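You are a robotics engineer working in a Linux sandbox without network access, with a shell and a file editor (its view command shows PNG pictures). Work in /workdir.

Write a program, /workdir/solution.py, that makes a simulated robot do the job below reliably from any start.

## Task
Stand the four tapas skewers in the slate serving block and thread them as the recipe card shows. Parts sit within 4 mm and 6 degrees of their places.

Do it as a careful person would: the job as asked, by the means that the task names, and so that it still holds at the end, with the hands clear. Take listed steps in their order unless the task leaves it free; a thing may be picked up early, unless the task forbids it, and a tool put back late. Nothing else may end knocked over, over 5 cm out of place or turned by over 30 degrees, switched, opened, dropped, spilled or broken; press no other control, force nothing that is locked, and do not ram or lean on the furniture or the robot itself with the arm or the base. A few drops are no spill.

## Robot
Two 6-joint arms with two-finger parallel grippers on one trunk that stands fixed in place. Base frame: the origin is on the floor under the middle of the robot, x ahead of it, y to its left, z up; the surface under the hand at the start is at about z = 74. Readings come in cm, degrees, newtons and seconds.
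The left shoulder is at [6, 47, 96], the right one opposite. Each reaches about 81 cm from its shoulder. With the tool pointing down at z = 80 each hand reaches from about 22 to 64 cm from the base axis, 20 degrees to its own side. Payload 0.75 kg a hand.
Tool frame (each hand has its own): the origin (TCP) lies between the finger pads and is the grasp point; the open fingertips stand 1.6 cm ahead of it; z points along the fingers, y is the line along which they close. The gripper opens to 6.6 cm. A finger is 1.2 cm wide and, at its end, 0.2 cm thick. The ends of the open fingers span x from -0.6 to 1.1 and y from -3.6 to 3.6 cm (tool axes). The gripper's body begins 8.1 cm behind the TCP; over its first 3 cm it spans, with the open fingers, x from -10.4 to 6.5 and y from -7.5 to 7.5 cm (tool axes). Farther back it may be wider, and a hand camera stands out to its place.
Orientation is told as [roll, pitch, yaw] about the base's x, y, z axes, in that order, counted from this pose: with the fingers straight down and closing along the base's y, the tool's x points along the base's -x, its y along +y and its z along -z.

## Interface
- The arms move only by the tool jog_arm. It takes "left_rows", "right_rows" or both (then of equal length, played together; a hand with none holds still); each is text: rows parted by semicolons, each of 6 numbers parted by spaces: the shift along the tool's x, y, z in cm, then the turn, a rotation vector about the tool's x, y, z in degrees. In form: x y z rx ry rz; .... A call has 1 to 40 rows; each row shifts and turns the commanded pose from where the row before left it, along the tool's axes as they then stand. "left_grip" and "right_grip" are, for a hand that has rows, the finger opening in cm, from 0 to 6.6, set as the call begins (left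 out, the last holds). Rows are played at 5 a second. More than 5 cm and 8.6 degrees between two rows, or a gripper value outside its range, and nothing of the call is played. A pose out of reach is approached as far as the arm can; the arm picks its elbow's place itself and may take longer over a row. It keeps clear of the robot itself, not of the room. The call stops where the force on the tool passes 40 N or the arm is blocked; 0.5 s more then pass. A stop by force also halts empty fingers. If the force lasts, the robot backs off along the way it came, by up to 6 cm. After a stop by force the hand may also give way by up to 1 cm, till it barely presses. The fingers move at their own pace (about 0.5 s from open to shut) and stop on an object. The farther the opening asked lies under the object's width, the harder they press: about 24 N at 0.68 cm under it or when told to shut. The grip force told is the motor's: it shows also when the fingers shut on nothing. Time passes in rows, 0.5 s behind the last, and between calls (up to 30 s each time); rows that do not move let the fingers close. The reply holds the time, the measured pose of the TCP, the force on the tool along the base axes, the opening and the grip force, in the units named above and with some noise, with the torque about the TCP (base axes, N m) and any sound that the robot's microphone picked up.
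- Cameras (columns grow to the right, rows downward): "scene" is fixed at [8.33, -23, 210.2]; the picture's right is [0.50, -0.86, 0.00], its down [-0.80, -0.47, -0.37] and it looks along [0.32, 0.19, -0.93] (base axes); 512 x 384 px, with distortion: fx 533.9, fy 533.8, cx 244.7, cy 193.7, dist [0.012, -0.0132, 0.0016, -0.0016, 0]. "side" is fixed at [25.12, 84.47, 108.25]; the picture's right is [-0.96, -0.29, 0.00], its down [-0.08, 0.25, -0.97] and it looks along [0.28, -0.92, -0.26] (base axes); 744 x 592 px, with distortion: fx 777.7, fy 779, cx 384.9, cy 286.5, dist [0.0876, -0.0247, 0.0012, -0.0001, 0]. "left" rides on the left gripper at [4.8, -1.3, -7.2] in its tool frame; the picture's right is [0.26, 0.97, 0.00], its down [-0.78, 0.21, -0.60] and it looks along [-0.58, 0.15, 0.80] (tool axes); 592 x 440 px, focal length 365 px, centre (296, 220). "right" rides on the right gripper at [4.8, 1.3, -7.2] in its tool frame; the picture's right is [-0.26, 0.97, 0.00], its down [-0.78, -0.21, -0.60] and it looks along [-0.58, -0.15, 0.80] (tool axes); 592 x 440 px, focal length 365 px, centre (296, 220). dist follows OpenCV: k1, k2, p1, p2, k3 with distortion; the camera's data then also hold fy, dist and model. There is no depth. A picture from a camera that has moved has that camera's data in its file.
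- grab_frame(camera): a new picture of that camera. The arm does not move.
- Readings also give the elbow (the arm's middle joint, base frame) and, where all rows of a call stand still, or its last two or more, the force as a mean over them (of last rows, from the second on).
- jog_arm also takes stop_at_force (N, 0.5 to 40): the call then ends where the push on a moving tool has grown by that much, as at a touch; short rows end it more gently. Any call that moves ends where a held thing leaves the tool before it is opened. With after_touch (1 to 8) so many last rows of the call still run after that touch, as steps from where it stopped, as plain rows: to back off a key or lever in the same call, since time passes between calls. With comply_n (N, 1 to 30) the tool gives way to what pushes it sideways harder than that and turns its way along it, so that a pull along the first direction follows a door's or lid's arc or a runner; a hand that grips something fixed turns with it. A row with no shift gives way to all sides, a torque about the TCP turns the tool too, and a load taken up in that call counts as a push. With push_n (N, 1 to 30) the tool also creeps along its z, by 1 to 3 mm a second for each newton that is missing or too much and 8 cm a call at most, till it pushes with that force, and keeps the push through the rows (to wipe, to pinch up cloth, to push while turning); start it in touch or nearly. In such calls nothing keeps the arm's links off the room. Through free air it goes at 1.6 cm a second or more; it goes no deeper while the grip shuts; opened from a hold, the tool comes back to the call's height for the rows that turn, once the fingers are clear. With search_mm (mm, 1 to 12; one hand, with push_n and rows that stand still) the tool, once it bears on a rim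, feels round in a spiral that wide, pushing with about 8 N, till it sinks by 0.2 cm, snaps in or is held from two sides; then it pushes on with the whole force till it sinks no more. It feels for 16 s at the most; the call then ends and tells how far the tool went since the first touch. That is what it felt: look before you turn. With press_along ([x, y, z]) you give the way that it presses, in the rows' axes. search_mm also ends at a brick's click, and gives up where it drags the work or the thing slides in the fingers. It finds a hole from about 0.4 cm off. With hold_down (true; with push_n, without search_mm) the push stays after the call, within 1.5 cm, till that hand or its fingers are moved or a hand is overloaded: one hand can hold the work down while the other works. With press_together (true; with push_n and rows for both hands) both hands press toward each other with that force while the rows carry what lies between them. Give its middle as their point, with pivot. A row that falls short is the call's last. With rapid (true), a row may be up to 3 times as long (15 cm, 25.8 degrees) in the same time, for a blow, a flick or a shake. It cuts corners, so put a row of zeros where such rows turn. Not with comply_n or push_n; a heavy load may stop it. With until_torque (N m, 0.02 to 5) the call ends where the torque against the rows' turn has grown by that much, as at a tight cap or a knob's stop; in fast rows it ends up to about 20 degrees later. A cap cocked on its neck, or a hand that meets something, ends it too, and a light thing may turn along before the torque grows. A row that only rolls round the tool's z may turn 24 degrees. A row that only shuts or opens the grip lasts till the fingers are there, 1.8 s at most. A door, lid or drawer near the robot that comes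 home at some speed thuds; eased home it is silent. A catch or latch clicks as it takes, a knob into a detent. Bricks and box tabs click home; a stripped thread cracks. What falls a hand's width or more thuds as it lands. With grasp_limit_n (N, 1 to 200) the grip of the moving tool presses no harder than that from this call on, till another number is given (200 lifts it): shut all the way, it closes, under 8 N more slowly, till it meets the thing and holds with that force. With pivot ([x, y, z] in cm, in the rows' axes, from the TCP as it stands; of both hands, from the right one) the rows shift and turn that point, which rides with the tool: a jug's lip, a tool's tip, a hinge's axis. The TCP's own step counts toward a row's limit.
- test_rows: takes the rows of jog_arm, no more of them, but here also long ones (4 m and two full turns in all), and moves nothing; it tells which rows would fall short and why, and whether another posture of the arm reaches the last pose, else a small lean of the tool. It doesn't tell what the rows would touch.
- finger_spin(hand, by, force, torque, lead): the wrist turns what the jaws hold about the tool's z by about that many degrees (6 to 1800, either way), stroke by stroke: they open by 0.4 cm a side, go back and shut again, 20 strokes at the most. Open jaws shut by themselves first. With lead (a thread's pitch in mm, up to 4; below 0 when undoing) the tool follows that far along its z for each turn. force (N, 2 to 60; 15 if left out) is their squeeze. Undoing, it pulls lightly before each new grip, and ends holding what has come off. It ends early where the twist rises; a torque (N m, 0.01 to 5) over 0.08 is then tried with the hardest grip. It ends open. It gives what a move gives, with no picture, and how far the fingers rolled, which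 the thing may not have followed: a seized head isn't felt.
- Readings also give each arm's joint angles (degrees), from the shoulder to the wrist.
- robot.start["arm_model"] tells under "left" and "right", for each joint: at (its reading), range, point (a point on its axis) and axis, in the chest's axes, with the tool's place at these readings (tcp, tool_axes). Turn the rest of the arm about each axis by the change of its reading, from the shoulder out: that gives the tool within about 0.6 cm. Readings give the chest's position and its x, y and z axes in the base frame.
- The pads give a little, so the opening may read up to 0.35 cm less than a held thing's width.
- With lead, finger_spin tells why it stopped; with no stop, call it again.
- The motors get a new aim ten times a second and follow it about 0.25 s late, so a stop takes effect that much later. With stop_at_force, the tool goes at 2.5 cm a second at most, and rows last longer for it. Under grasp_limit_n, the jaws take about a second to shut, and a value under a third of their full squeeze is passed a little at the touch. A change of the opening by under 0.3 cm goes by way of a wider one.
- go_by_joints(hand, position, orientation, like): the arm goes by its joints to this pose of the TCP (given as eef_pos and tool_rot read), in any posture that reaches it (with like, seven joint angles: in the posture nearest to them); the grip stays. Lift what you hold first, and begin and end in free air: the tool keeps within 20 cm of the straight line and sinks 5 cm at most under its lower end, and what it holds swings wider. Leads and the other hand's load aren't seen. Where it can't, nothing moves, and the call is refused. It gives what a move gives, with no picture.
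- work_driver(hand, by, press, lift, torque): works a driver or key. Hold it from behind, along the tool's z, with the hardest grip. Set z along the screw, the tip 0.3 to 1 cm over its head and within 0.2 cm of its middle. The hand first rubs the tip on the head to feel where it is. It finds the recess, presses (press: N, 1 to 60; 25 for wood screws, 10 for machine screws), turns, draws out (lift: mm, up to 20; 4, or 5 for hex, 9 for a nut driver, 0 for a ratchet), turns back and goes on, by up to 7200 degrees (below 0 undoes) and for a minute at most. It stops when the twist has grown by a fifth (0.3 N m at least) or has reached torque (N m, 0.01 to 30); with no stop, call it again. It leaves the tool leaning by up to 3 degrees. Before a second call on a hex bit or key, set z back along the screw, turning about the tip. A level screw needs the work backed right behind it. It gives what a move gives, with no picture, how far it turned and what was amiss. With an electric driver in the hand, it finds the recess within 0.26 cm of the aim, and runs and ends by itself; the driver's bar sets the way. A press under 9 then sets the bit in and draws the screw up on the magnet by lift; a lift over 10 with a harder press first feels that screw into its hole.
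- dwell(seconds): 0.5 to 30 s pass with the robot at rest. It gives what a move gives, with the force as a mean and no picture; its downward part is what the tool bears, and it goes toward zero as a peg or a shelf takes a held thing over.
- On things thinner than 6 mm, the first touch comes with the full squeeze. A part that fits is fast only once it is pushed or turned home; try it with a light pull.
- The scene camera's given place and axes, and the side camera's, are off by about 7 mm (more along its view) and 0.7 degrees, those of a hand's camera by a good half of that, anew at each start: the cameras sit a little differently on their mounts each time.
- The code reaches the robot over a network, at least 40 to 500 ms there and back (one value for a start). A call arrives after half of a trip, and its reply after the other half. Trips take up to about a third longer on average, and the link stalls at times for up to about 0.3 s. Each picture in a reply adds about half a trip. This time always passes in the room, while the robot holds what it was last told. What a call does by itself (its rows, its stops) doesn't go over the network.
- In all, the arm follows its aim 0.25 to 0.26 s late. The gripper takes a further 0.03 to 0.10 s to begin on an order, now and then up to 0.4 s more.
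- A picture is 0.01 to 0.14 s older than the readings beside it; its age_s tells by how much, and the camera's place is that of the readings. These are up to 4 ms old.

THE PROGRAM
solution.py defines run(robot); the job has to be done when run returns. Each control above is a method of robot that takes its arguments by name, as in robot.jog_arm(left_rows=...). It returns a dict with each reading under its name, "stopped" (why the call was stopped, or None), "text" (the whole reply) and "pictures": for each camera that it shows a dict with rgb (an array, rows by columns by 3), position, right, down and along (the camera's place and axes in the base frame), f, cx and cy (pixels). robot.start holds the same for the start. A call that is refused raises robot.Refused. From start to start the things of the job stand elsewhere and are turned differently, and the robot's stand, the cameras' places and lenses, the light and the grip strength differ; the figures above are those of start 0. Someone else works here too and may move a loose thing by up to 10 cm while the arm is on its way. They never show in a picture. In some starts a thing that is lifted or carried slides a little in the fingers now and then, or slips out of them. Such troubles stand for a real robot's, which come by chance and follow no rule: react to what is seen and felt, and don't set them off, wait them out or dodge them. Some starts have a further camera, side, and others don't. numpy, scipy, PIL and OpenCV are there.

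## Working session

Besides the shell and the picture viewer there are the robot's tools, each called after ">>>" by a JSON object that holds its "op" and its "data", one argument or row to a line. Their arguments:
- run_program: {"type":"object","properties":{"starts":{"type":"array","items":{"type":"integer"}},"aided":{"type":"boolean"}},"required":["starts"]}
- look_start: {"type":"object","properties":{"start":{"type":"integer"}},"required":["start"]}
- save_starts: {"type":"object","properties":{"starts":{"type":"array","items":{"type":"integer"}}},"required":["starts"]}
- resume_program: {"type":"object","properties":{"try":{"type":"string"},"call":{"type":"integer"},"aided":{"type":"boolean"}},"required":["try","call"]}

Start 0 reads:
clock: 0.0
left_eef_pos: [26.95, 10.45, 106.39]
left_tool_rot: [0.8, 0.5, -0.2]
left_force: [0.0, -0.9, 0.5]
left_wrist_torque: [0.03, -0.02, 0.03]
left_grip_width: 6.59
left_grip_force: 0.1
left_joint angles: [60.1, 13.0, 0.0, 72.2, 0.1, 95.7, 59.9]
left_elbow: [12.35, 36.15, 124.02]
right_eef_pos: [32.18, -14.46, 102.23]
right_tool_rot: [-0.7, 0.4, 0.3]
right_force: [-0.8, -0.2, 0.5]
right_wrist_torque: [0.0, -0.02, 0.0]
right_grip_width: 6.6
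right_grip_force: 0.0
right_joint angles: [51.2, 12.1, 0.0, 81.5, 0.0, 87.2, 50.9]
right_elbow: [13.56, -37.67, 124.08]
chest position: [-0.01, -0.0, 96.0]
chest axes: [[1.0, 0.0, 0.0], [0.0, 1.0, 0.0], [0.0, 0.0, 1.0]]
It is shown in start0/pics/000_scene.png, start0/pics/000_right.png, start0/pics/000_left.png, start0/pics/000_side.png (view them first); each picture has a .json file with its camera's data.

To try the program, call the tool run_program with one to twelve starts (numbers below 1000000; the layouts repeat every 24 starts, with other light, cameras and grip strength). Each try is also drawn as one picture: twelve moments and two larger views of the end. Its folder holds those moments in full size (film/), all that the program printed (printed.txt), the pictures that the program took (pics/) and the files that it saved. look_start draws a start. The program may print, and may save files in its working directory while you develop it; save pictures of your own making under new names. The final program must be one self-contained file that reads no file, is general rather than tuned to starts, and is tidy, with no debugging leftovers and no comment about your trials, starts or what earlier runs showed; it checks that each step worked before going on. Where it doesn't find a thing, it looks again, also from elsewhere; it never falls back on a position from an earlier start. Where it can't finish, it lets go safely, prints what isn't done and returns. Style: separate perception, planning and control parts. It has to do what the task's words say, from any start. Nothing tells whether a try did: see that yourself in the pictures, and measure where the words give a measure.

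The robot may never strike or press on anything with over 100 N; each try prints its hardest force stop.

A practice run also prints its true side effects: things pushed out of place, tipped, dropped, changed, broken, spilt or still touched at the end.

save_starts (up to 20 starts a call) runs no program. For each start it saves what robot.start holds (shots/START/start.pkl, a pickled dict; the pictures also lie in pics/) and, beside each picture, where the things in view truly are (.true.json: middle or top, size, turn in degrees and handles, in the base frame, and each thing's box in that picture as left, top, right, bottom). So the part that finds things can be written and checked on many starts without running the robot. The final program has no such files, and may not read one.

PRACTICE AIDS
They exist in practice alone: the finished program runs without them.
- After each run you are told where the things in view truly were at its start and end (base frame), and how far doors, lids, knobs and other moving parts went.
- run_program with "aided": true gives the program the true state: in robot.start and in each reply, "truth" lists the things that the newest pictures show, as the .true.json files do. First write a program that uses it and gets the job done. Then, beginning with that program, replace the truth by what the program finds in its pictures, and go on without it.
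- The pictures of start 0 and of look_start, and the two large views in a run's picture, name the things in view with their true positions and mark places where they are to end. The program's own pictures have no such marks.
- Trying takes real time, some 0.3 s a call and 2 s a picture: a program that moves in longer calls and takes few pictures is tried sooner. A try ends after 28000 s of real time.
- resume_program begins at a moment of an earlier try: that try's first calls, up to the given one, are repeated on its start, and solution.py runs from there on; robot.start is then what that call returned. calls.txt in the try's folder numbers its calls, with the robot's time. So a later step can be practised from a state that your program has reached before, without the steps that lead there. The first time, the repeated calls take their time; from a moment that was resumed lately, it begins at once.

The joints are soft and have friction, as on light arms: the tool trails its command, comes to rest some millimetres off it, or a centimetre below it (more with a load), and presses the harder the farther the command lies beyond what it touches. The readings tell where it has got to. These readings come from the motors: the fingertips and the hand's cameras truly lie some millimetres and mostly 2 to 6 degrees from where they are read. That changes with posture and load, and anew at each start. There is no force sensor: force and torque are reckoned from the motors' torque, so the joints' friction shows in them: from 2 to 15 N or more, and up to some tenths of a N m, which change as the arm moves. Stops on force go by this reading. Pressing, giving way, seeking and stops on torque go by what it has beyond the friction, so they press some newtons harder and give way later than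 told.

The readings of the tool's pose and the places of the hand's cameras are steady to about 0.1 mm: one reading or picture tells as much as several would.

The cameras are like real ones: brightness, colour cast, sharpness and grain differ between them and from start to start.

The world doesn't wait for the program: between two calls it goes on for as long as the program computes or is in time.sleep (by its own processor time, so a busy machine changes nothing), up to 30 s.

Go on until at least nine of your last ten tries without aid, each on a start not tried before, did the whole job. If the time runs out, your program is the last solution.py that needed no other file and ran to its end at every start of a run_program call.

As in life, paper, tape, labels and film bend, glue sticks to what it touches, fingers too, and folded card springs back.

```bash
cd /workdir; ls -laR . | head -50; for f in start0/pics/*.json; do echo $f; cat $f; echo; done; nproc; free -g; python3 -c "import cv2, scipy, numpy; print(cv2.__version__, scipy.__version__, numpy.__version__)"; pip list 2>/dev/null
```

```text
.:
total 16
drwxr-xr-x  4 agent agent 4096 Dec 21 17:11 .
drwxr-xr-x 22 root  root  4096 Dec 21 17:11 ..
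drwxr-xr-x  2 agent agent 4096 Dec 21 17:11 pics
drwxr-xr-x  3 agent agent 4096 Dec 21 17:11 start0

./pics:
total 8
drwxr-xr-x 2 agent agent 4096 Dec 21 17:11 .
drwxr-xr-x 4 agent agent 4096 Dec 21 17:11 ..

./start0:
total 12
drwxr-xr-x 3 agent agent 4096 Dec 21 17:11 .
drwxr-xr-x 4 agent agent 4096 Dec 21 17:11 ..
drwxr-xr-x 2 agent agent 4096 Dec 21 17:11 pics

./start0/pics:
total 1424
drwxr-xr-x 2 agent agent   4096 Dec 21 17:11 .
drwxr-xr-x 3 agent agent   4096 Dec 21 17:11 ..
-rw-r--r-- 1 agent agent    194 Jan  1  1970 000_left.json
-rw-r--r-- 1 agent agent 297571 Jan  1  1970 000_left.png
-rw-r--r-- 1 agent agent    199 Jan  1  1970 000_right.json
-rw-r--r-- 1 agent agent 311298 Jan  1  1970 000_right.png
-rw-r--r-- 1 agent agent    270 Jan  1  1970 000_scene.json
-rw-r--r-- 1 agent agent 276765 Jan  1  1970 000_scene.png
-rw-r--r-- 1 agent agent    273 Jan  1  1970 000_side.json
-rw-r--r-- 1 agent agent 540541 Jan  1  1970 000_side.png
start0/pics/000_left.json
{"position": [22.28, 9.09, 113.72], "right": [-0.2542, 0.967, 0.0153], "down": [0.7802, 0.1957, 0.5941], "along": [0.5714, 0.1629, -0.8043], "f": 364.6, "cx": 296.0, "cy": 220.0, "age_s": 0.049}
start0/pics/000_right.json
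{"position": [27.39, -13.03, 109.45], "right": [0.2498, 0.9682, -0.0126], "down": [0.7803, -0.1936, 0.5947], "along": [0.5733, -0.1584, -0.8039], "f": 364.6, "cx": 296.0, "cy": 220.0, "age_s": 0.035}
start0/pics/000_scene.json
{"position": [8.33, -23.0, 210.2], "right": [0.5034, -0.864, 0.0], "down": [-0.803, -0.4678, -0.3693], "along": [0.3191, 0.1859, -0.9293], "f": 533.9, "cx": 244.7, "cy": 193.7, "fy": 533.8, "dist": [0.012, -0.0132, 0.0016, -0.0016, 0], "model": "radial", "age_s": 0.066}
start0/pics/000_side.json
{"position": [25.12, 84.47, 108.25], "right": [-0.9559, -0.2937, 0.0], "down": [-0.0763, 0.2485, -0.9656], "along": [0.2836, -0.923, -0.26], "f": 777.7, "cx": 384.9, "cy": 286.5, "fy": 779.0, "dist": [0.0876, -0.0247, 0.0012, -0.0001, 0], "model": "radial", "age_s": 0.049}
2
               total        used        free      shared  buff/cache   available
Mem:               3           0           3           0           0           3
Swap:              0           0           0
4.12.0 1.16.1 2.3.5
```

View /workdir/start0/pics/000_scene.png

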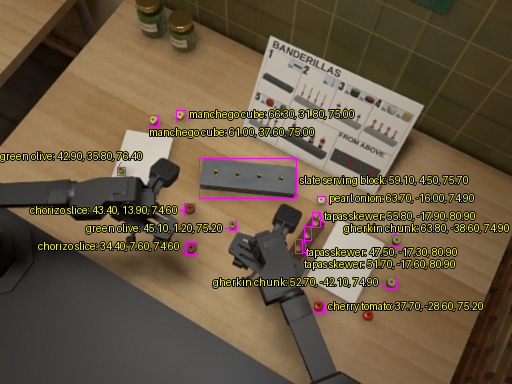

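View /workdir/start0/pics/000_right.png

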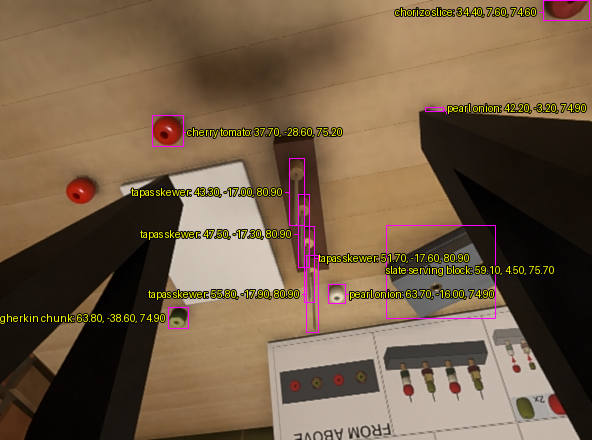

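View /workdir/start0/pics/000_left.png

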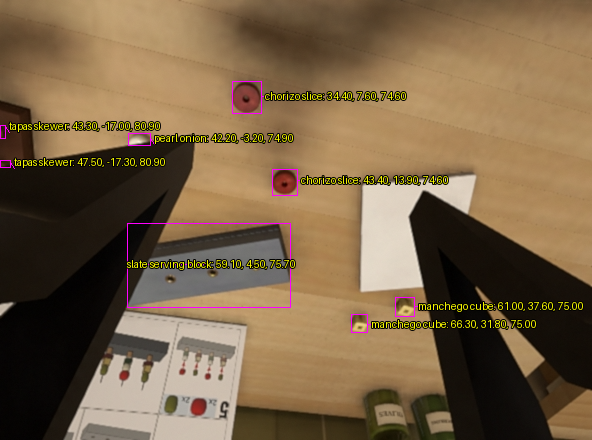

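View /workdir/start0/pics/000_side.png

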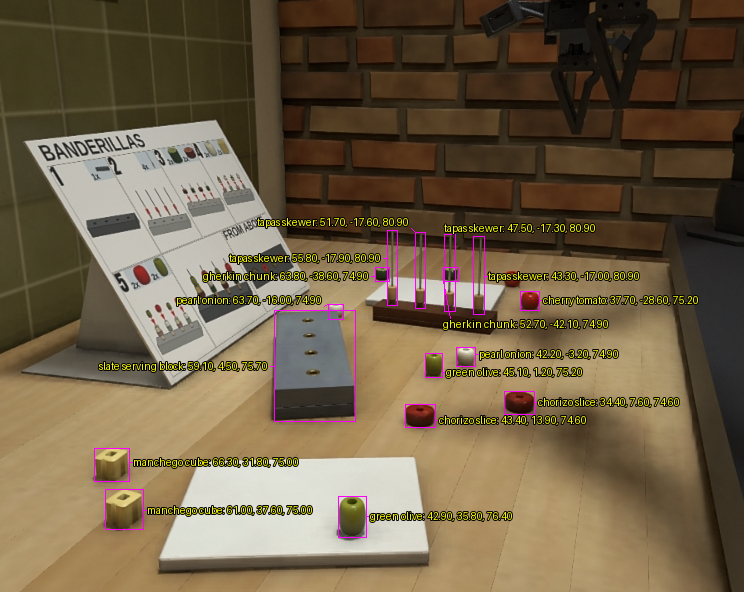

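>>> {"op": "save_starts", "data": {
  "starts": [0,1,2,3,4,5,6,7,8,9,10,11]
}}

```text
shots/0: start.pkl, pics/000_scene.true.json, pics/000_right.true.json, pics/000_left.true.json, pics/000_side.true.json
shots/1: start.pkl, pics/000_scene.true.json, pics/000_right.true.json, pics/000_left.true.json, pics/000_side.true.json
shots/2: start.pkl, pics/000_scene.true.json, pics/000_right.true.json, pics/000_left.true.json, pics/000_side.true.json
shots/3: start.pkl, pics/000_scene.true.json, pics/000_right.true.json, pics/000_left.true.json, pics/000_side.true.json
shots/4: start.pkl, pics/000_scene.true.json, pics/000_right.true.json, pics/000_left.true.json, pics/000_side.true.json
shots/5: start.pkl, pics/000_scene.true.json, pics/000_right.true.json, pics/000_left.true.json, pics/000_side.true.json
shots/6: start.pkl, pics/000_scene.true.json, pics/000_right.true.json, pics/000_left.true.json, pics/000_side.true.json
shots/7: start.pkl, pics/000_scene.true.json, pics/000_right.true.json, pics/000_left.true.json, pics/000_side.true.json
shots/8: start.pkl, pics/000_scene.true.json, pics/000_right.true.json, pics/000_left.true.json, pics/000_side.true.json
shots/9: start.pkl, pics/000_scene.true.json, pics/000_right.true.json, pics/000_left.true.json, pics/000_side.true.json
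shots/10: start.pkl, pics/000_scene.true.json, pics/000_right.true.json, pics/000_left.true.json, pics/000_side.true.json
shots/11: start.pkl, pics/000_scene.true.json, pics/000_right.true.json, pics/000_left.true.json, pics/000_side.true.json
```

>>> {"op": "look_start", "data": {
  "start": 1
}}

```text
clock: 0.0
left_eef_pos: [28.25, 6.0, 108.13]
left_tool_rot: [0.7, 0.4, -0.3]
left_force: [0.6, 0.8, 0.0]
left_wrist_torque: [0.0, -0.01, -0.01]
left_grip_width: 6.58
left_grip_force: 0.0
left_joint angles: [61.5, 24.4, 0.0, 51.6, 0.1, 104.8, 61.1]
left_elbow: [14.46, 31.21, 121.02]
right_eef_pos: [31.27, -16.35, 105.82]
right_tool_rot: [-0.6, 0.5, 0.3]
right_force: [0.5, -0.2, -0.1]
right_wrist_torque: [-0.01, 0.03, 0.01]
right_grip_width: 6.62
right_grip_force: 0.0
right_joint angles: [50.5, 7.9, 0.0, 80.4, 0.0, 92.5, 50.2]
right_elbow: [12.66, -39.66, 124.74]
chest position: [-0.01, -0.01, 96.0]
chest axes: [[1.0, 0.0004, 0.0], [-0.0004, 1.0, 0.0], [0.0, 0.0, 1.0]]
pictures: runs/002_start1/pics/000_scene.png, runs/002_start1/pics/000_right.png, runs/002_start1/pics/000_left.png, runs/002_start1/pics/000_side.png
```

```bash
cd /workdir; ls -R shots/0 runs; cat shots/0/pics/000_scene.true.json; echo; python3 -c "
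import pickle
s=pickle.load(open('shots/0/start.pkl','rb'))
for k,v in s.items():
    if k=='pictures':
        for c,p in v.items(): print(c,{a:(b.shape if hasattr(b,'shape') else b) for a,b in p.items()})
    else: print(k,':',v)
"
```

```text
runs:
002_start1

runs/002_start1:
pics

runs/002_start1/pics:
000_left.json
000_left.png
000_right.json
000_right.png
000_scene.json
000_scene.png
000_side.json
000_side.png

shots/0:
pics
start.pkl

shots/0/pics:
000_left.json
000_left.png
000_left.true.json
000_right.json
000_right.png
000_right.true.json
000_scene.json
000_scene.png
000_scene.true.json
000_side.json
000_side.png
000_side.true.json
{"time_s": 0.0, "things": [{"name": "slate serving block", "centre": [59.1, 4.5, 75.7], "size": [26.0, 8.0, 3.4], "yaw": 114.0, "tilt": 0, "foot_top_z": [74.0, 77.4], "box": [199, 158, 296, 198]}, {"name": "tapas skewer", "centre": [43.3, -17.0, 80.9], "size": [1.4, 1.4, 12.2], "yaw": -94.0, "tilt": 0, "foot_top_z": [74.8, 87.0]}, {"name": "chorizo slice", "centre": [34.4, 7.6, 74.6], "size": [3.0, 3.0, 1.3], "yaw": 29.0, "tilt": 0, "foot_top_z": [74.0, 75.3], "box": [186, 242, 197, 254]}, {"name": "manchego cube", "centre": [61.0, 37.6, 75.0], "size": [2.0, 2.0, 2.0], "yaw": -8.0, "tilt": 0, "foot_top_z": [74.0, 76.0], "box": [149, 115, 158, 126]}, {"name": "green olive", "centre": [42.9, 35.8, 76.4], "size": [2.0, 2.0, 2.4], "yaw": -137.0, "tilt": 0, "foot_top_z": [75.2, 77.6], "box": [117, 167, 125, 175]}, {"name": "tapas skewer", "centre": [47.5, -17.3, 80.9], "size": [1.4, 1.4, 12.2], "yaw": -94.0, "tilt": 0, "foot_top_z": [74.8, 87.0], "box": [295, 239, 302, 253]}, {"name": "gherkin chunk", "centre": [63.8, -38.6, 74.9], "size": [2.4, 2.4, 1.8], "yaw": -1.0, "tilt": 0, "foot_top_z": [74.0, 75.8], "box": [391, 235, 401, 246]},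 {"name": "pearl onion", "centre": [63.7, -16.0, 74.9], "size": [2.2, 2.2, 1.9], "yaw": -155.0, "tilt": 0, "foot_top_z": [74.0, 75.9], "box": [317, 196, 325, 205]}, {"name": "cherry tomato", "centre": [37.7, -28.6, 75.2], "size": [2.8, 2.8, 2.4], "yaw": 135.0, "tilt": 0, "foot_top_z": [74.0, 76.4], "box": [313, 301, 324, 312]}, {"name": "tapas skewer", "centre": [51.7, -17.6, 80.9], "size": [1.4, 1.4, 12.2], "yaw": -94.0, "tilt": 0, "foot_top_z": [74.8, 87.0], "box": [304, 226, 311, 240]}, {"name": "chorizo slice", "centre": [43.4, 13.9, 74.6], "size": [3.0, 3.0, 1.3], "yaw": 120.0, "tilt": 0, "foot_top_z": [74.0, 75.3], "box": [184, 203, 195, 215]}, {"name": "manchego cube", "centre": [66.3, 31.8, 75.0], "size": [2.0, 2.0, 2.0], "yaw": 180.0, "tilt": 0, "foot_top_z": [74.0, 76.0], "box": [176, 110, 185, 121]}, {"name": "green olive", "centre": [45.1, 1.2, 75.2], "size": [2.0, 2.0, 2.4], "yaw": -32.0, "tilt": 0, "foot_top_z": [74.0, 76.4], "box": [229, 221, 236, 230]}, {"name": "tapas skewer", "centre": [55.8, -17.9, 80.9], "size": [1.4, 1.4, 12.2], "yaw": -94.0, "tilt": 0, "foot_top_z": [74.8, 87.0], "box": [312, 212, 320, 227]}, {"name": "gherkin chunk", "centre": [52.7, -42.1, 74.9], "size": [2.4, 2.4, 1.8], "yaw": 100.0, "tilt": 0, "foot_top_z": [74.0, 75.8], "box": [385, 277, 396, 288]}, {"name": "pearl onion", "centre": [42.2, -3.2, 74.9], "size": [2.2, 2.2, 1.9], "yaw": -116.0, "tilt": 0, "foot_top_z": [74.0, 75.9]}]}
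stopped : None
text : clock: 0.0
left_eef_pos: [26.95, 10.45, 106.39]
left_tool_rot: [0.8, 0.5, -0.2]
left_force: [0.0, -0.9, 0.5]
left_wrist_torque: [0.03, -0.02, 0.03]
left_grip_width: 6.59
left_grip_force: 0.1
left_joint angles: [60.1, 13.0, 0.0, 72.2, 0.1, 95.7, 59.9]
left_elbow: [12.35, 36.15, 124.02]
right_eef_pos: [32.18, -14.46, 102.23]
right_tool_rot: [-0.7, 0.4, 0.3]
right_force: [-0.8, -0.2, 0.5]
right_wrist_torque: [0.0, -0.02, 0.0]
right_grip_width: 6.6
right_grip_force: 0.0
right_joint angles: [51.2, 12.1, 0.0, 81.5, 0.0, 87.2, 50.9]
right_elbow: [13.56, -37.67, 124.08]
chest position: [-0.01, -0.0, 96.0]
chest axes: [[1.0, 0.0, 0.0], [0.0, 1.0, 0.0], [0.0, 0.0, 1.0]]
clock : 0.0
left_eef_pos : [26.95, 10.45, 106.39]
left_tool_rot : [0.8, 0.5, -0.2]
left_force : [0.0, -0.9, 0.5]
left_wrist_torque : [0.03, -0.02, 0.03]
left_grip_width : 6.59
left_grip_force : 0.1
left_joint angles : [60.1, 13.0, 0.0, 72.2, 0.1, 95.7, 59.9]
left_elbow : [12.35, 36.15, 124.02]
right_eef_pos : [32.18, -14.46, 102.23]
right_tool_rot : [-0.7, 0.4, 0.3]
right_force : [-0.8, -0.2, 0.5]
right_wrist_torque : [0.0, -0.02, 0.0]
right_grip_width : 6.6
right_grip_force : 0.0
right_joint angles : [51.2, 12.1, 0.0, 81.5, 0.0, 87.2, 50.9]
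right_elbow : [13.56, -37.67, 124.08]
chest position : [-0.01, -0.0, 96.0]
chest axes : [[1.0, 0.0, 0.0], [0.0, 1.0, 0.0], [0.0, 0.0, 1.0]]
scene {'position': (3,), 'right': (3,), 'down': (3,), 'along': (3,), 'f': 533.9, 'cx': 244.7, 'cy': 193.7, 'fy': 533.8, 'dist': (5,), 'model': 'radial', 'age_s': 0.066, 'rgb': (384, 512, 3)}
right {'position': (3,), 'right': (3,), 'down': (3,), 'along': (3,), 'f': 364.6, 'cx': 296.0, 'cy': 220.0, 'age_s': 0.035, 'rgb': (440, 592, 3)}
left {'position': (3,), 'right': (3,), 'down': (3,), 'along': (3,), 'f': 364.6, 'cx': 296.0, 'cy': 220.0, 'age_s': 0.049, 'rgb': (440, 592, 3)}
side {'position': (3,), 'right': (3,), 'down': (3,), 'along': (3,), 'f': 777.7, 'cx': 384.9, 'cy': 286.5, 'fy': 779.0, 'dist': (5,), 'model': 'radial', 'age_s': 0.049, 'rgb': (592, 744, 3)}
arm_model : {'left': {'at': [60.15, 13.03, 0.01, 72.21, 0.07, 95.71, 59.91], 'range': [[-175.0, 175.0], [-104.0, 70.0], [0.0, 0.0], [2.0, 178.0], [-175.0, 175.0], [-105.0, 126.0], [-175.0, 175.0]], 'point': [[6.0, 47.0, -4.8], [6.0, 47.0, 0.0], [6.0, 47.0, 0.0], [12.26, 36.1, 27.88], [22.18, 18.81, 29.54], [27.14, 10.17, 30.37], [27.04, 10.32, 19.9]], 'axis': [[0.0, 0.0, -1.0], [0.8673, 0.4978, 0.0], [0.0, 0.0, 0.0], [0.8673, 0.4978, 0.0], [-0.4961, 0.8643, -0.0829], [0.8673, 0.4977, -0.0012], [0.0094, -0.0139, 0.9999]], 'slides': [False, False, False, False, False, False, False], 'tcp': [26.96, 10.45, 10.4], 'tool_axes': [[-1.0, 0.0034, 0.0087], [0.0035, 0.9999, 0.0139], [-0.0086, 0.0139, -0.9999]]}, 'right': {'at': [51.22, 12.1, 0.0, 81.53, -0.05, 87.18, 50.91], 'range': [[-175.0, 175.0], [-104.0, 70.0], [0.0, 0.0], [2.0, 178.0], [-175.0, 175.0], [-105.0, 126.0], [-175.0, 175.0]], 'point': [[6.0, -47.0, -4.81], [6.0, -47.0, 0.0], [6.0, -47.0, 0.0], [13.58, -37.56, 28.09], [26.08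, -22.0, 26.82], [32.33, -14.22, 26.19], [32.25, -14.34, 15.72]], 'axis': [[0.0, 0.0, 1.0], [-0.7796, 0.6263, 0.0], [0.0, 0.0, 0.0], [-0.7796, 0.6263, 0.0], [0.625, 0.778, -0.0632], [-0.7796, 0.6262, -0.0009], [-0.0081, -0.0114, -0.9999]], 'slides': [False, False, False, False, False, False, False], 'tcp': [32.18, -14.45, 6.22], 'tool_axes': [[-1.0, -0.0048, 0.0073], [-0.0049, 0.9999, -0.0114], [-0.0073, -0.0114, -0.9999]]}}
```

>>> {"op": "save_starts", "data": {
  "starts": [12,13,14,15,16,17,18,19,20,21,22,23]
}}

```text
shots/12: start.pkl, pics/000_scene.true.json, pics/000_right.true.json, pics/000_left.true.json, pics/000_side.true.json
shots/13: start.pkl, pics/000_scene.true.json, pics/000_right.true.json, pics/000_left.true.json, pics/000_side.true.json
shots/14: start.pkl, pics/000_scene.true.json, pics/000_right.true.json, pics/000_left.true.json, pics/000_side.true.json
shots/15: start.pkl, pics/000_scene.true.json, pics/000_right.true.json, pics/000_left.true.json, pics/000_side.true.json
shots/16: start.pkl, pics/000_scene.true.json, pics/000_right.true.json, pics/000_left.true.json, pics/000_side.true.json
shots/17: start.pkl, pics/000_scene.true.json, pics/000_right.true.json, pics/000_left.true.json, pics/000_side.true.json
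shots/18: start.pkl, pics/000_scene.true.json, pics/000_right.true.json, pics/000_left.true.json, pics/000_side.true.json
shots/19: start.pkl, pics/000_scene.true.json, pics/000_right.true.json, pics/000_left.true.json, pics/000_side.true.json
shots/20: start.pkl, pics/000_scene.true.json, pics/000_right.true.json, pics/000_left.true.json, pics/000_side.true.json
shots/21: start.pkl, pics/000_scene.true.json, pics/000_right.true.json, pics/000_left.true.json, pics/000_side.true.json
shots/22: start.pkl, pics/000_scene.true.json, pics/000_right.true.json, pics/000_left.true.json, pics/000_side.true.json
shots/23: start.pkl, pics/000_scene.true.json, pics/000_right.true.json, pics/000_left.true.json, pics/000_side.true.json
```

```bash
cd /workdir; mkdir -p tools view; cat > tools/mont.py <<'E'
import sys, cv2, numpy as np
def mont(files, cols, out, scale=1.0, labels=None):
    ims=[cv2.imread(f) if isinstance(f,str) else f for f in files]
    ims=[cv2.resize(i,None,fx=scale,fy=scale,interpolation=cv2.INTER_CUBIC if scale>1 else cv2.INTER_AREA) for i in ims]
    h=max(i.shape[0] for i in ims); w=max(i.shape[1] for i in ims)
    rows=(len(ims)+cols-1)//cols
    M=np.zeros((rows*h,cols*w,3),np.uint8)
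    for k,i in enumerate(ims):
        r,c=divmod(k,cols); M[r*h:r*h+i.shape[0],c*w:c*w+i.shape[1]]=i
        lab=labels[k] if labels else (files[k][-32:] if isinstance(files[k],str) else '')
        cv2.putText(M,lab,(c*w+3,r*h+14),cv2.FONT_HERSHEY_SIMPLEX,0.45,(0,255,255),1)
    cv2.imwrite(out,M)
if __name__=='__main__':
    mont(sys.argv[4:],int(sys.argv[2]),sys.argv[1],float(sys.argv[3]))
E
python3 tools/mont.py view/a.png 4 1 $(for i in 0 1 2 3 4 5 6 7 8 9 10 11; do echo shots/$i/pics/000_scene.png; done)
python3 tools/mont.py view/b.png 4 1 $(for i in 12 13 14 15 16 17 18 19 20 21 22 23; do echo shots/$i/pics/000_scene.png; done)
```

```text
(no output)
```

View /workdir/view/a.png

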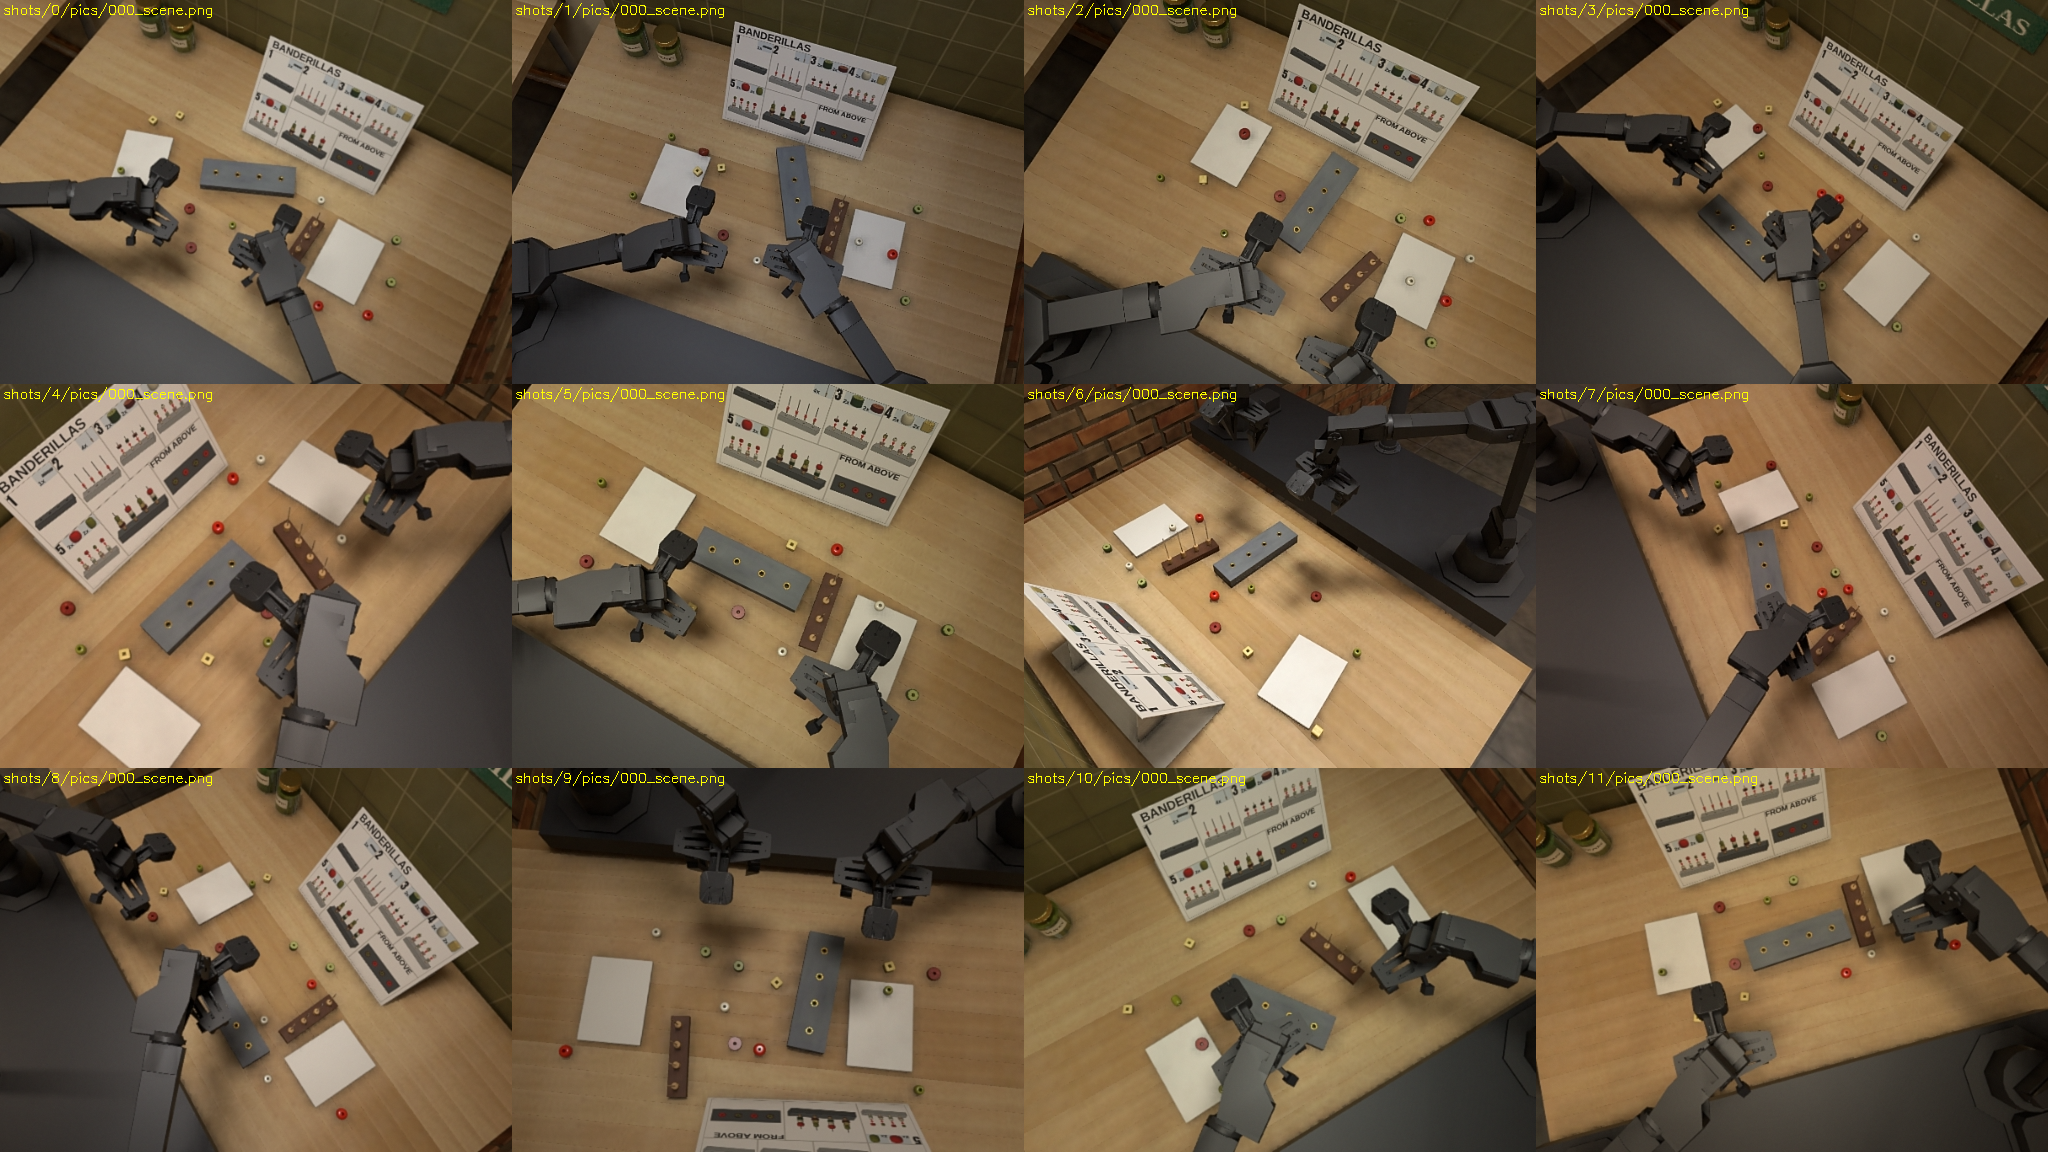

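View /workdir/view/b.png

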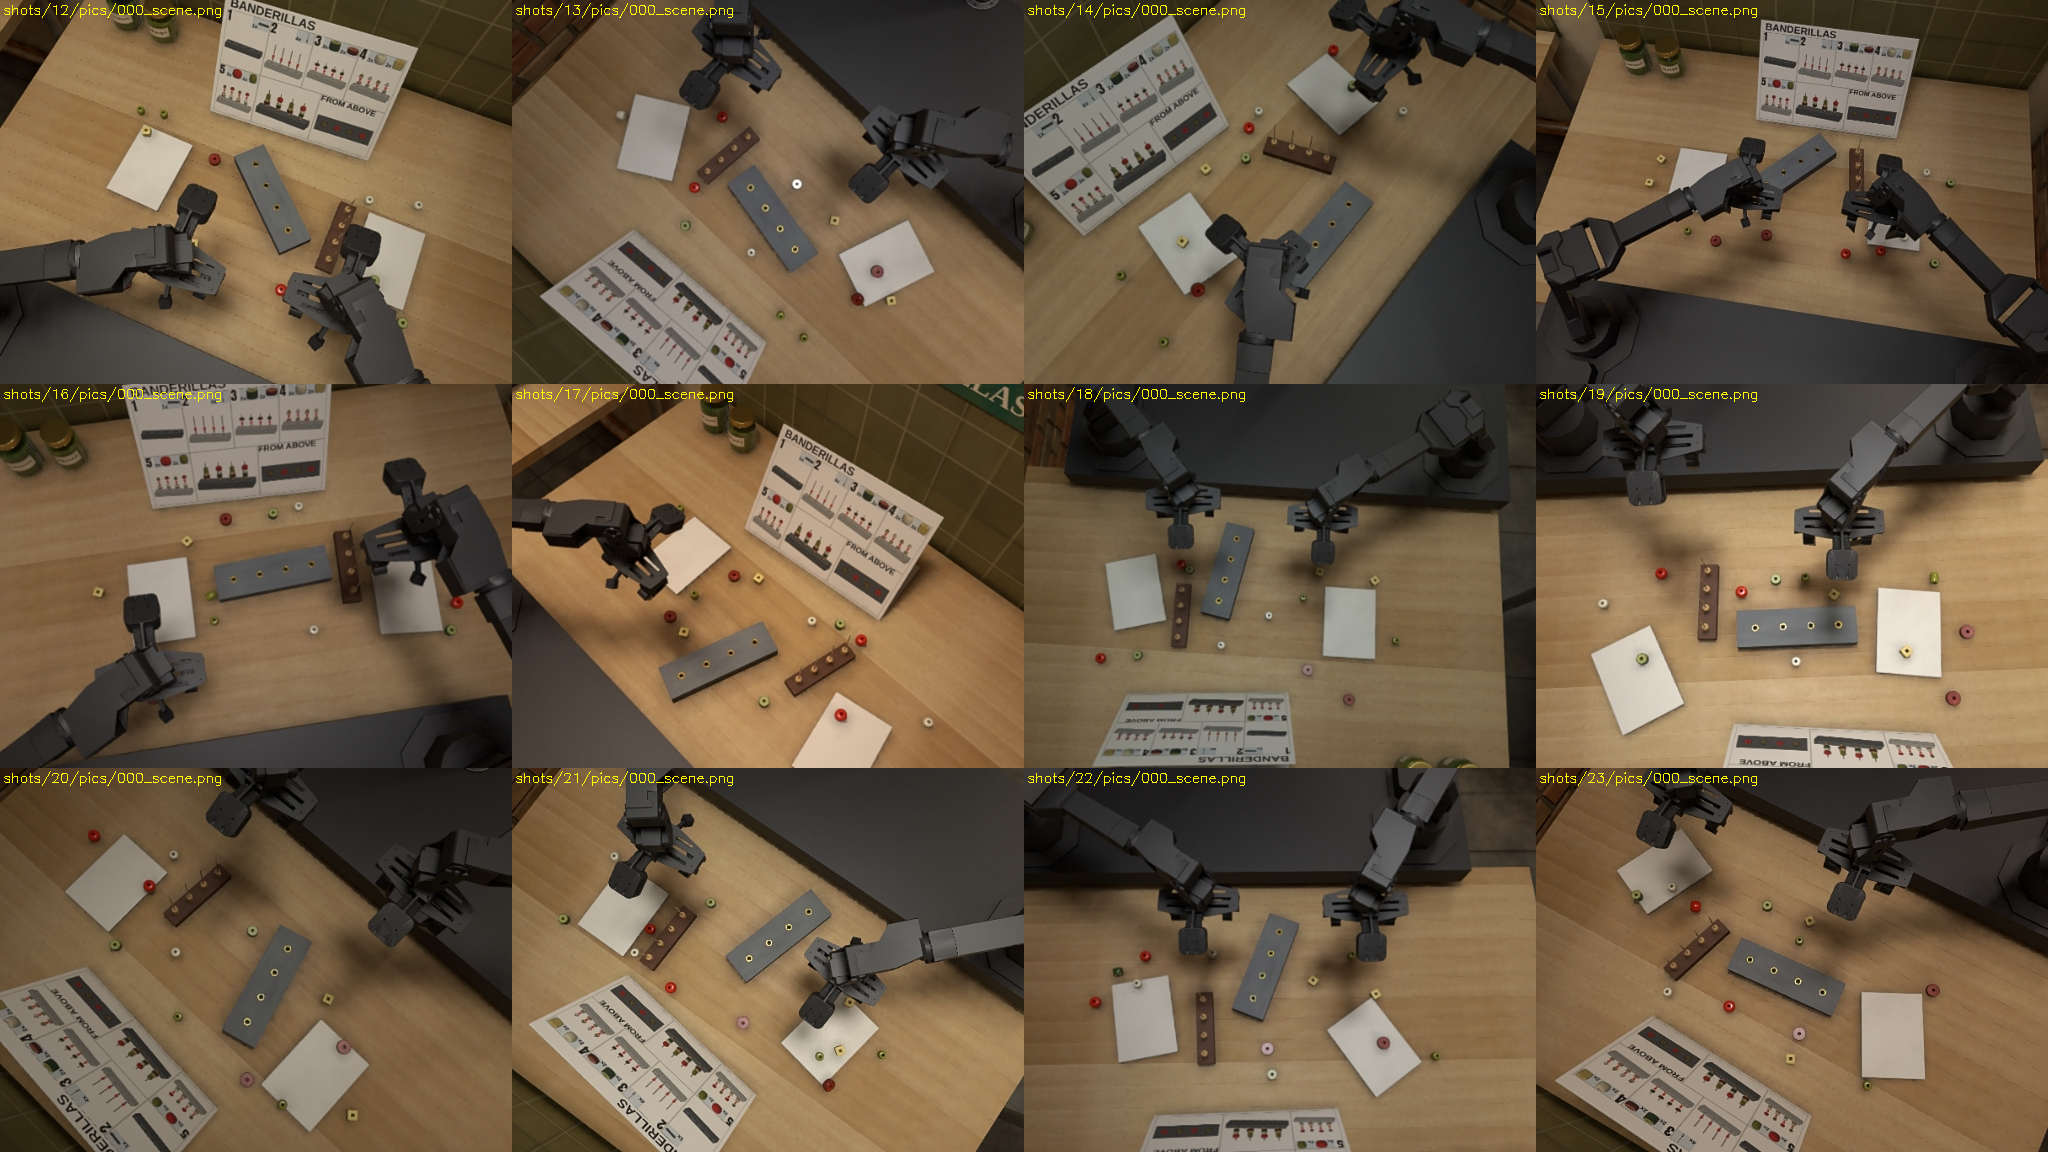

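```bash
cd /workdir; cat > tools/truth.py <<'E'
import json,glob,pickle
def truth(s):
    T={}
    for f in glob.glob(f'shots/{s}/pics/000_*.true.json'):
        for t in json.load(open(f))['things']:
            T[(t['name'],tuple(t['centre']))]=t
    return sorted(T.values(),key=lambda t:t['name'])
if __name__=='__main__':
  for s in range(24):
    T=truth(s)
    st=pickle.load(open(f'shots/{s}/start.pkl','rb'))
    print('==',s,len(T),list(st['pictures']),st['pictures']['scene']['position'],st['pictures'].get('side',{}).get('position'))
    b=[t for t in T if 'slate' in t['name']][0]
    sk=[t for t in T if 'skewer' in t['name']]
    print('  block',b['centre'],b['yaw'],b['size'],' skew',[k['centre'] for k in sk][::3], [k['tilt'] for k in sk])
    print('  ',' '.join(f"{t['name'].split()[-1 if t['name'][0] in 'gp' and 'gher' not in t['name'] or 'cherry' in t['name'] else 0][:4]}({t['centre'][0]:.0f},{t['centre'][1]:.0f},{t['foot_top_z'][0]}{'' if t['tilt']==0 else ' T%d'%t['tilt']})" for t in T if t not in sk and t is not b))
E
python3 tools/truth.py
```

```text
== 0 16 ['scene', 'right', 'left', 'side'] [  8.33 -23.   210.2 ] [ 25.12  84.47 108.25]
  block [59.1, 4.5, 75.7] 114.0 [26.0, 8.0, 3.4]  skew [[43.3, -17.0, 80.9], [55.8, -17.9, 80.9]] [0, 0, 0, 0]
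   toma(38,-29,74.0) chor(34,8,74.0) chor(43,14,74.0) gher(64,-39,74.0) gher(53,-42,74.0) oliv(43,36,75.2) oliv(45,1,74.0) manc(61,38,74.0) manc(66,32,74.0) onio(64,-16,74.0) onio(42,-3,74.0)
== 1 16 ['scene', 'right', 'left', 'side'] [ 11.49 -15.19 214.79] [ 17.28  74.26 129.05]
  block [58.9, -8.7, 75.7] 24.0 [26.0, 8.0, 3.4]  skew [[45.7, -21.5, 80.9], [58.3, -21.5, 80.9]] [0, 0, 0, 0]
   toma(38,-22,74.0) chor(62,20,73.5 T47) chor(41,6,74.0) gher(40,-44,74.0) gher(65,-42,74.0) oliv(64,30,74.0) oliv(44,33,74.0) manc(56,19,75.2) manc(59,13,74.0) onio(38,-5,74.0) onio(51,-29,75.2)
== 2 16 ['scene', 'right', 'left', 'side'] [ 31.51   9.19 183.69] [  0.34  84.   119.36]
  block [58.5, 9.9, 75.7] 172.0 [26.0, 8.0, 3.4]  skew [[38.8, -3.8, 80.9], [50.6, -8.2, 80.9]] [0, 0, 0, 0]
   toma(51,-28,74.0) chor(66,35,75.2) chor(56,19,74.0) gher(40,-28,74.0) gher(64,-11,74.0) oliv(41,27,74.0) oliv(46,48,74.0) manc(74,38,74.0) manc(50,38,74.0 T90) onio(63,-30,74.0) onio(51,-18,75.2)
== 3 16 ['scene', 'right', 'left', 'side'] [ 10.11 -32.97 212.02] [ 15.61  84.89 124.7 ]
  block [34.3, 6.5, 75.7] -92.0 [26.0, 8.0, 3.4]  skew [[44.9, -14.0, 80.9], [57.4, -14.7, 80.9]] [0, 0, 0, 0]
   toma(59,-1,74.0) chor(50,12,74.0) chor(61,26,75.2) gher(40,-18,74.0) gher(45,-39,74.0) oliv(39,36,74.0) oliv(56,20,74.0) manc(68,29,74.0) manc(59,42,74.0) onio(44,6,74.0) onio(67,-28,74.0)
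== 4 16 ['scene', 'right', 'left', 'side'] [ 24.54  21.46 175.66] [ 29.84  81.93 109.  ]
  block [53.7, 4.2, 75.7] -92.0 [26.0, 8.0, 3.4]  skew [[38.0, -15.2, 80.9], [50.1, -18.6, 80.9]] [0, 0, 0, 0]
   toma(62,-10,74.0) chor(72,24,74.0) chor(41,-3,74.0) gher(42,-37,74.0) gher(44,-8,74.0) oliv(64,28,74.0) oliv(37,2,74.0) manc(57,23,74.0) manc(44,13,74.0) onio(40,-25,74.0) onio(66,-29,74.0)
== 5 16 ['scene', 'right', 'left', 'side'] [ 31.01 -10.03 185.76] [  8.44  81.11 126.89]
  block [52.3, 2.9, 75.7] 93.0 [26.0, 8.0, 3.4]  skew [[45.8, -16.2, 80.9], [58.2, -14.3, 80.9]] [0, 0, 0, 0]
   toma(36,-22,74.0) chor(36,35,74.0) chor(43,0,74.0) gher(46,-40,74.0) gher(62,-41,74.0) oliv(53,42,74.0) oliv(37,21,74.0) manc(39,9,74.0) manc(62,-2,74.0) onio(40,-12,74.0) onio(59,-26,75.2)
== 6 16 ['scene', 'right', 'left', 'side'] [ 88.84  52.97 162.27] [ 24.39  94.58 111.7 ]
  block [39.6, -2.1, 75.7] -3.0 [26.0, 8.0, 3.4]  skew [[47.7, -14.2, 80.9], [60.1, -16.4, 80.9]] [0, 0, 0, 0]
   toma(58,0,74.0) chor(64,8,74.0) chor(38,20,74.0) gher(70,-17,74.0) gher(70,-36,74.0) oliv(50,6,74.0) oliv(44,38,74.0) manc(65,44,74.0 T90) manc(63,19,74.0) onio(69,-25,74.0) onio(51,-28,75.2)
== 7 16 ['scene', 'right', 'left', 'side'] [ 30.31 -37.34 178.45] [  6.34  69.29 113.09]
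  block [44.1, -3.3, 75.7] -106.0 [26.0, 8.0, 3.4]  skew [[47.3, -26.8, 80.9], [59.1, -22.4, 80.9]] [0, 0, 0, 0]
   toma(56,-13,74.0) chor(60,28,74.0) chor(60,-1,74.0) gher(61,-10,74.0) gher(52,-50,74.0) oliv(44,29,74.0) oliv(66,14,74.0) manc(38,15,74.0) manc(55,9,74.0) onio(68,-25,74.0) onio(63,-36,74.0)
== 8 16 ['scene', 'right', 'left', 'side'] [ 29.18 -36.66 177.29] [ 24.99  70.   124.65]
  block [36.3, -16.3, 75.7] -90.0 [26.0, 8.0, 3.4]  skew [[47.4, -27.8, 80.9], [60.0, -27.1, 80.9]] [0, 0, 0, 0]
   toma(47,-51,74.0) chor(32,22,74.0) chor(44,3,74.0) gher(62,-8,74.0) gher(67,-19,74.0) oliv(63,15,74.0) oliv(52,28,74.0) manc(68,15,74.0) manc(39,27,74.0) onio(36,-35,74.0) onio(44,-22,74.0)
== 9 16 ['scene', 'right', 'left', 'side'] [ 68.53  -5.06 183.34] [ 24.38  81.37 115.  ]
  block [46.2, 4.5, 75.7] -7.0 [26.0, 8.0, 3.4]  skew [[56.5, -24.3, 80.9], [69.1, -23.2, 80.9]] [0, 0, 0, 0]
   toma(60,-7,74.0) chor(59,-12,74.0) chor(40,30,74.0) gher(42,-13,74.0) gher(39,-21,74.0) oliv(45,20,75.2) oliv(65,27,74.0) manc(39,20,74.0) manc(45,-4,74.0) onio(51,-15,74.0) onio(36,-33,74.0)
== 10 16 ['scene', 'right', 'left', 'side'] [ 29.72   9.68 179.07] [ 10.03  65.15 125.87]
  block [43.0, -1.4, 75.7] -143.0 [26.0, 8.0, 3.4]  skew [[42.5, -21.8, 80.9], [54.5, -17.8, 80.9]] [0, 0, 0, 0]
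   toma(64,-35,74.0) chor(45,17,75.2) chor(64,-6,74.0) gher(62,-14,74.0) gher(55,-37,75.2) oliv(34,18,75.2) oliv(57,18,73.5 T84) manc(61,28,74.0) manc(68,9,74.0) onio(67,-26,74.0) onio(44,-50,74.0)
== 11 16 ['scene', 'right', 'left', 'side'] [ 29.87  -1.33 178.44] [  9.98  65.04 115.38]
  block [49.3, -9.6, 75.7] -87.0 [26.0, 8.0, 3.4]  skew [[45.7, -26.5, 80.9], [58.3, -26.5, 80.9]] [0, 0, 0, 0]
   toma(38,-19,74.0) chor(63,8,74.0) chor(48,7,74.0) gher(65,-13,74.0) gher(49,-50,74.0) oliv(62,-5,74.0) oliv(50,25,75.2) manc(39,7,74.0) manc(37,19,74.0) onio(41,-27,74.0) onio(46,-38,73.6 T81)
== 12 16 ['scene', 'right', 'left', 'side'] [ 21.01  -7.26 181.23] [ 20.53  88.94 106.2 ]
  block [55.3, 0.2, 75.7] -133.0 [26.0, 8.0, 3.4]  skew [[46.2, -17.1, 80.9], [58.8, -17.3, 80.9]] [0, 0, 0, 0]
   toma(36,-10,74.0) chor(24,23,74.0) chor(60,17,74.0) gher(40,-37,74.0) gher(46,-28,75.2) oliv(66,34,74.0) oliv(64,40,74.0) manc(38,13,74.0) manc(59,35,75.2) onio(64,-22,74.0) onio(68,-33,74.0)
== 13 16 ['scene', 'right', 'left', 'side'] [ 53.05  -2.15 182.42] [ 25.46  77.06 125.71]
  block [50.1, 0.7, 75.7] -101.0 [26.0, 8.0, 3.4]  skew [[40.0, -16.9, 80.9], [52.6, -18.2, 80.9]] [0, 0, 0, 0]
   toma(40,-25,74.0) chor(50,29,73.5 T45) chor(42,28,75.2) gher(66,-13,74.0) gher(40,-1,74.0) oliv(66,26,74.0) oliv(66,18,74.0) manc(40,12,74.0) manc(45,35,74.0) onio(60,3,74.0) onio(57,-44,73.4 T99)
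== 14 16 ['scene', 'right', 'left', 'side'] [ 27.77  11.67 181.36] [ 30.87  67.82 131.02]
  block [36.3, -18.2, 75.7] 90.0 [26.0, 8.0, 3.4]  skew [[46.8, -32.5, 80.9], [58.5, -27.8, 80.9]] [0, 0, 0, 0]
   toma(66,-28,74.0) chor(49,8,73.7 T43) chor(42,5,74.0) gher(62,-22,74.0) gher(54,-53,75.2) oliv(64,17,74.0) oliv(47,21,74.0) manc(67,-13,74.0) manc(59,3,75.2) onio(41,-56,74.0) onio(68,-33,74.0)
== 15 16 ['scene', 'right', 'left', 'side'] [ -9.78  -1.33 211.62] [ 15.66 130.62 111.56]
  block [59.1, 7.8, 75.7] -44.0 [26.0, 8.0, 3.4]  skew [[53.7, -11.3, 80.9], [66.2, -9.9, 80.9]] [0, 0, 0, 0]
   toma(37,-10,74.0) chor(39,12,74.0) chor(35,25,74.0) gher(62,-37,74.0) gher(38,-33,74.0) oliv(63,24,74.0) oliv(36,33,74.0) manc(49,47,74.0) manc(57,46,74.0) onio(64,-30,74.0) onio(43,-25,75.2)
== 16 16 ['scene', 'right', 'left', 'side'] [ 21.79  -9.77 179.96] [-14.45  44.21 112.1 ]
  block [51.2, -19.1, 75.7] -87.0 [26.0, 8.0, 3.4]  skew [[44.2, -36.1, 80.9], [56.8, -36.9, 80.9]] [0, 0, 0, 0]
   toma(56,-62,74.0) chor(28,11,74.0) chor(66,-10,74.0) gher(66,-22,74.0) gher(33,-56,74.0) oliv(42,-5,74.0) oliv(48,-4,73.5 T96) manc(53,21,74.0) manc(62,-1,74.0) onio(67,-28,74.0) onio(37,-26,74.0)
== 17 16 ['scene', 'right', 'left', 'side'] [ 12.96 -33.52 191.86] [ 21.98  87.27 111.33]
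  block [37.7, 2.0, 75.7] 160.0 [26.0, 8.0, 3.4]  skew [[46.3, -14.3, 80.9], [58.5, -17.3, 80.9]] [0, 0, 0, 0]
   toma(64,-18,74.0) chor(38,19,74.0) chor(56,16,74.0) gher(64,-12,74.0) gher(38,-12,74.0) oliv(45,19,74.0) oliv(60,40,74.0) manc(37,13,74.0) manc(60,10,74.0) onio(59,-40,74.0) onio(60,-7,74.0)
== 18 16 ['scene', 'right', 'left', 'side'] [ 75.02  -3.61 217.54] [ 18.4   80.79 109.28]
  block [40.0, -14.8, 75.7] 169.0 [26.0, 8.0, 3.4]  skew [[46.6, -26.4, 80.9], [59.2, -26.3, 80.9]] [0, 0, 0, 0]
   toma(66,-46,74.0) chor(72,19,74.0) chor(65,8,74.0) gher(40,-25,74.0) gher(64,-37,74.0) oliv(46,6,74.0) oliv(56,31,74.0) manc(39,10,74.0) manc(40,26,74.0) onio(52,-3,74.0) onio(60,-15,74.0)
== 19 16 ['scene', 'right', 'left', 'side'] [ 71.94  -0.25 178.69] [ 15.61  80.62 121.98]
  block [52.0, 3.0, 75.7] -90.0 [26.0, 8.0, 3.4]  skew [[38.9, -16.2, 80.9], [51.5, -16.6, 80.9]] [0, 0, 0, 0]
   toma(43,-9,74.0) chor(68,35,74.0) chor(54,40,74.0) gher(41,-1,74.0) gher(58,-30,75.2) oliv(42,35,73.7 T96) oliv(40,6,74.0) manc(45,12,74.0) manc(58,26,75.2) onio(59,2,74.0) onio(45,-40,74.0)
== 20 16 ['scene', 'right', 'left', 'side'] [ 62.89   6.01 181.02] [ 10.56  70.66 118.42]
  block [47.5, 0.4, 75.7] 13.0 [26.0, 8.0, 3.4]  skew [[36.5, -24.5, 80.9], [49.1, -25.4, 80.9]] [0, 0, 0, 0]
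   toma(49,-34,75.2) chor(46,21,75.2) chor(65,10,74.0) gher(63,-30,74.0) gher(41,-10,74.0) oliv(65,-9,74.0) oliv(64,19,75.2) manc(41,12,74.0) manc(56,31,74.0) onio(40,-36,74.0) onio(56,-20,74.0)
== 21 16 ['scene', 'right', 'left', 'side'] [ 52.92   7.92 186.22] [  9.03  84.51 107.56]
  block [35.8, 0.4, 75.7] -17.0 [26.0, 8.0, 3.4]  skew [[45.2, -20.9, 80.9], [57.8, -21.4, 80.9]] [0, 0, 0, 0]
   toma(61,-14,74.0) chor(58,5,74.0) chor(58,30,73.9 T47) gher(38,-18,74.0) gher(62,-45,74.0) oliv(45,36,74.0) oliv(54,24,75.2) manc(39,23,75.2) manc(50,27,75.2) onio(43,-44,74.0) onio(59,-26,74.0 T180)
== 22 16 ['scene', 'right', 'left', 'side'] [ 68.57   8.66 181.75] [ 24.26  95.82 117.07]
  block [39.6, 9.5, 75.7] -21.0 [26.0, 8.0, 3.4]  skew [[48.3, -5.6, 80.9], [60.9, -4.9, 80.9]] [0, 0, 0, 0]
   toma(48,-32,74.0) chor(60,10,74.0) chor(59,37,75.2) gher(66,10,74.0) gher(40,-27,73.8 T90) oliv(62,49,74.0) oliv(37,31,74.0) manc(43,21,74.0) manc(47,36,74.0) onio(44,-22,75.2) onio(36,-4,74.0)
== 23 16 ['scene', 'right', 'left', 'side'] [ 65.48  13.99 176.08] [ 23.05 119.7  109.62]
  block [50.7, 5.8, 75.7] -86.0 [26.0, 8.0, 3.4]  skew [[48.7, -13.7, 80.9], [60.7, -17.5, 80.9]] [0, 0, 0, 0]
   toma(46,-21,73.5 T101) chor(37,37,74.0) chor(60,14,74.0) gher(50,-35,75.2) gher(38,-6,74.0) oliv(63,33,74.0) oliv(42,4,74.0) manc(66,15,74.0) manc(36,4,74.0) onio(66,-16,74.0) onio(44,-28,75.2)
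```

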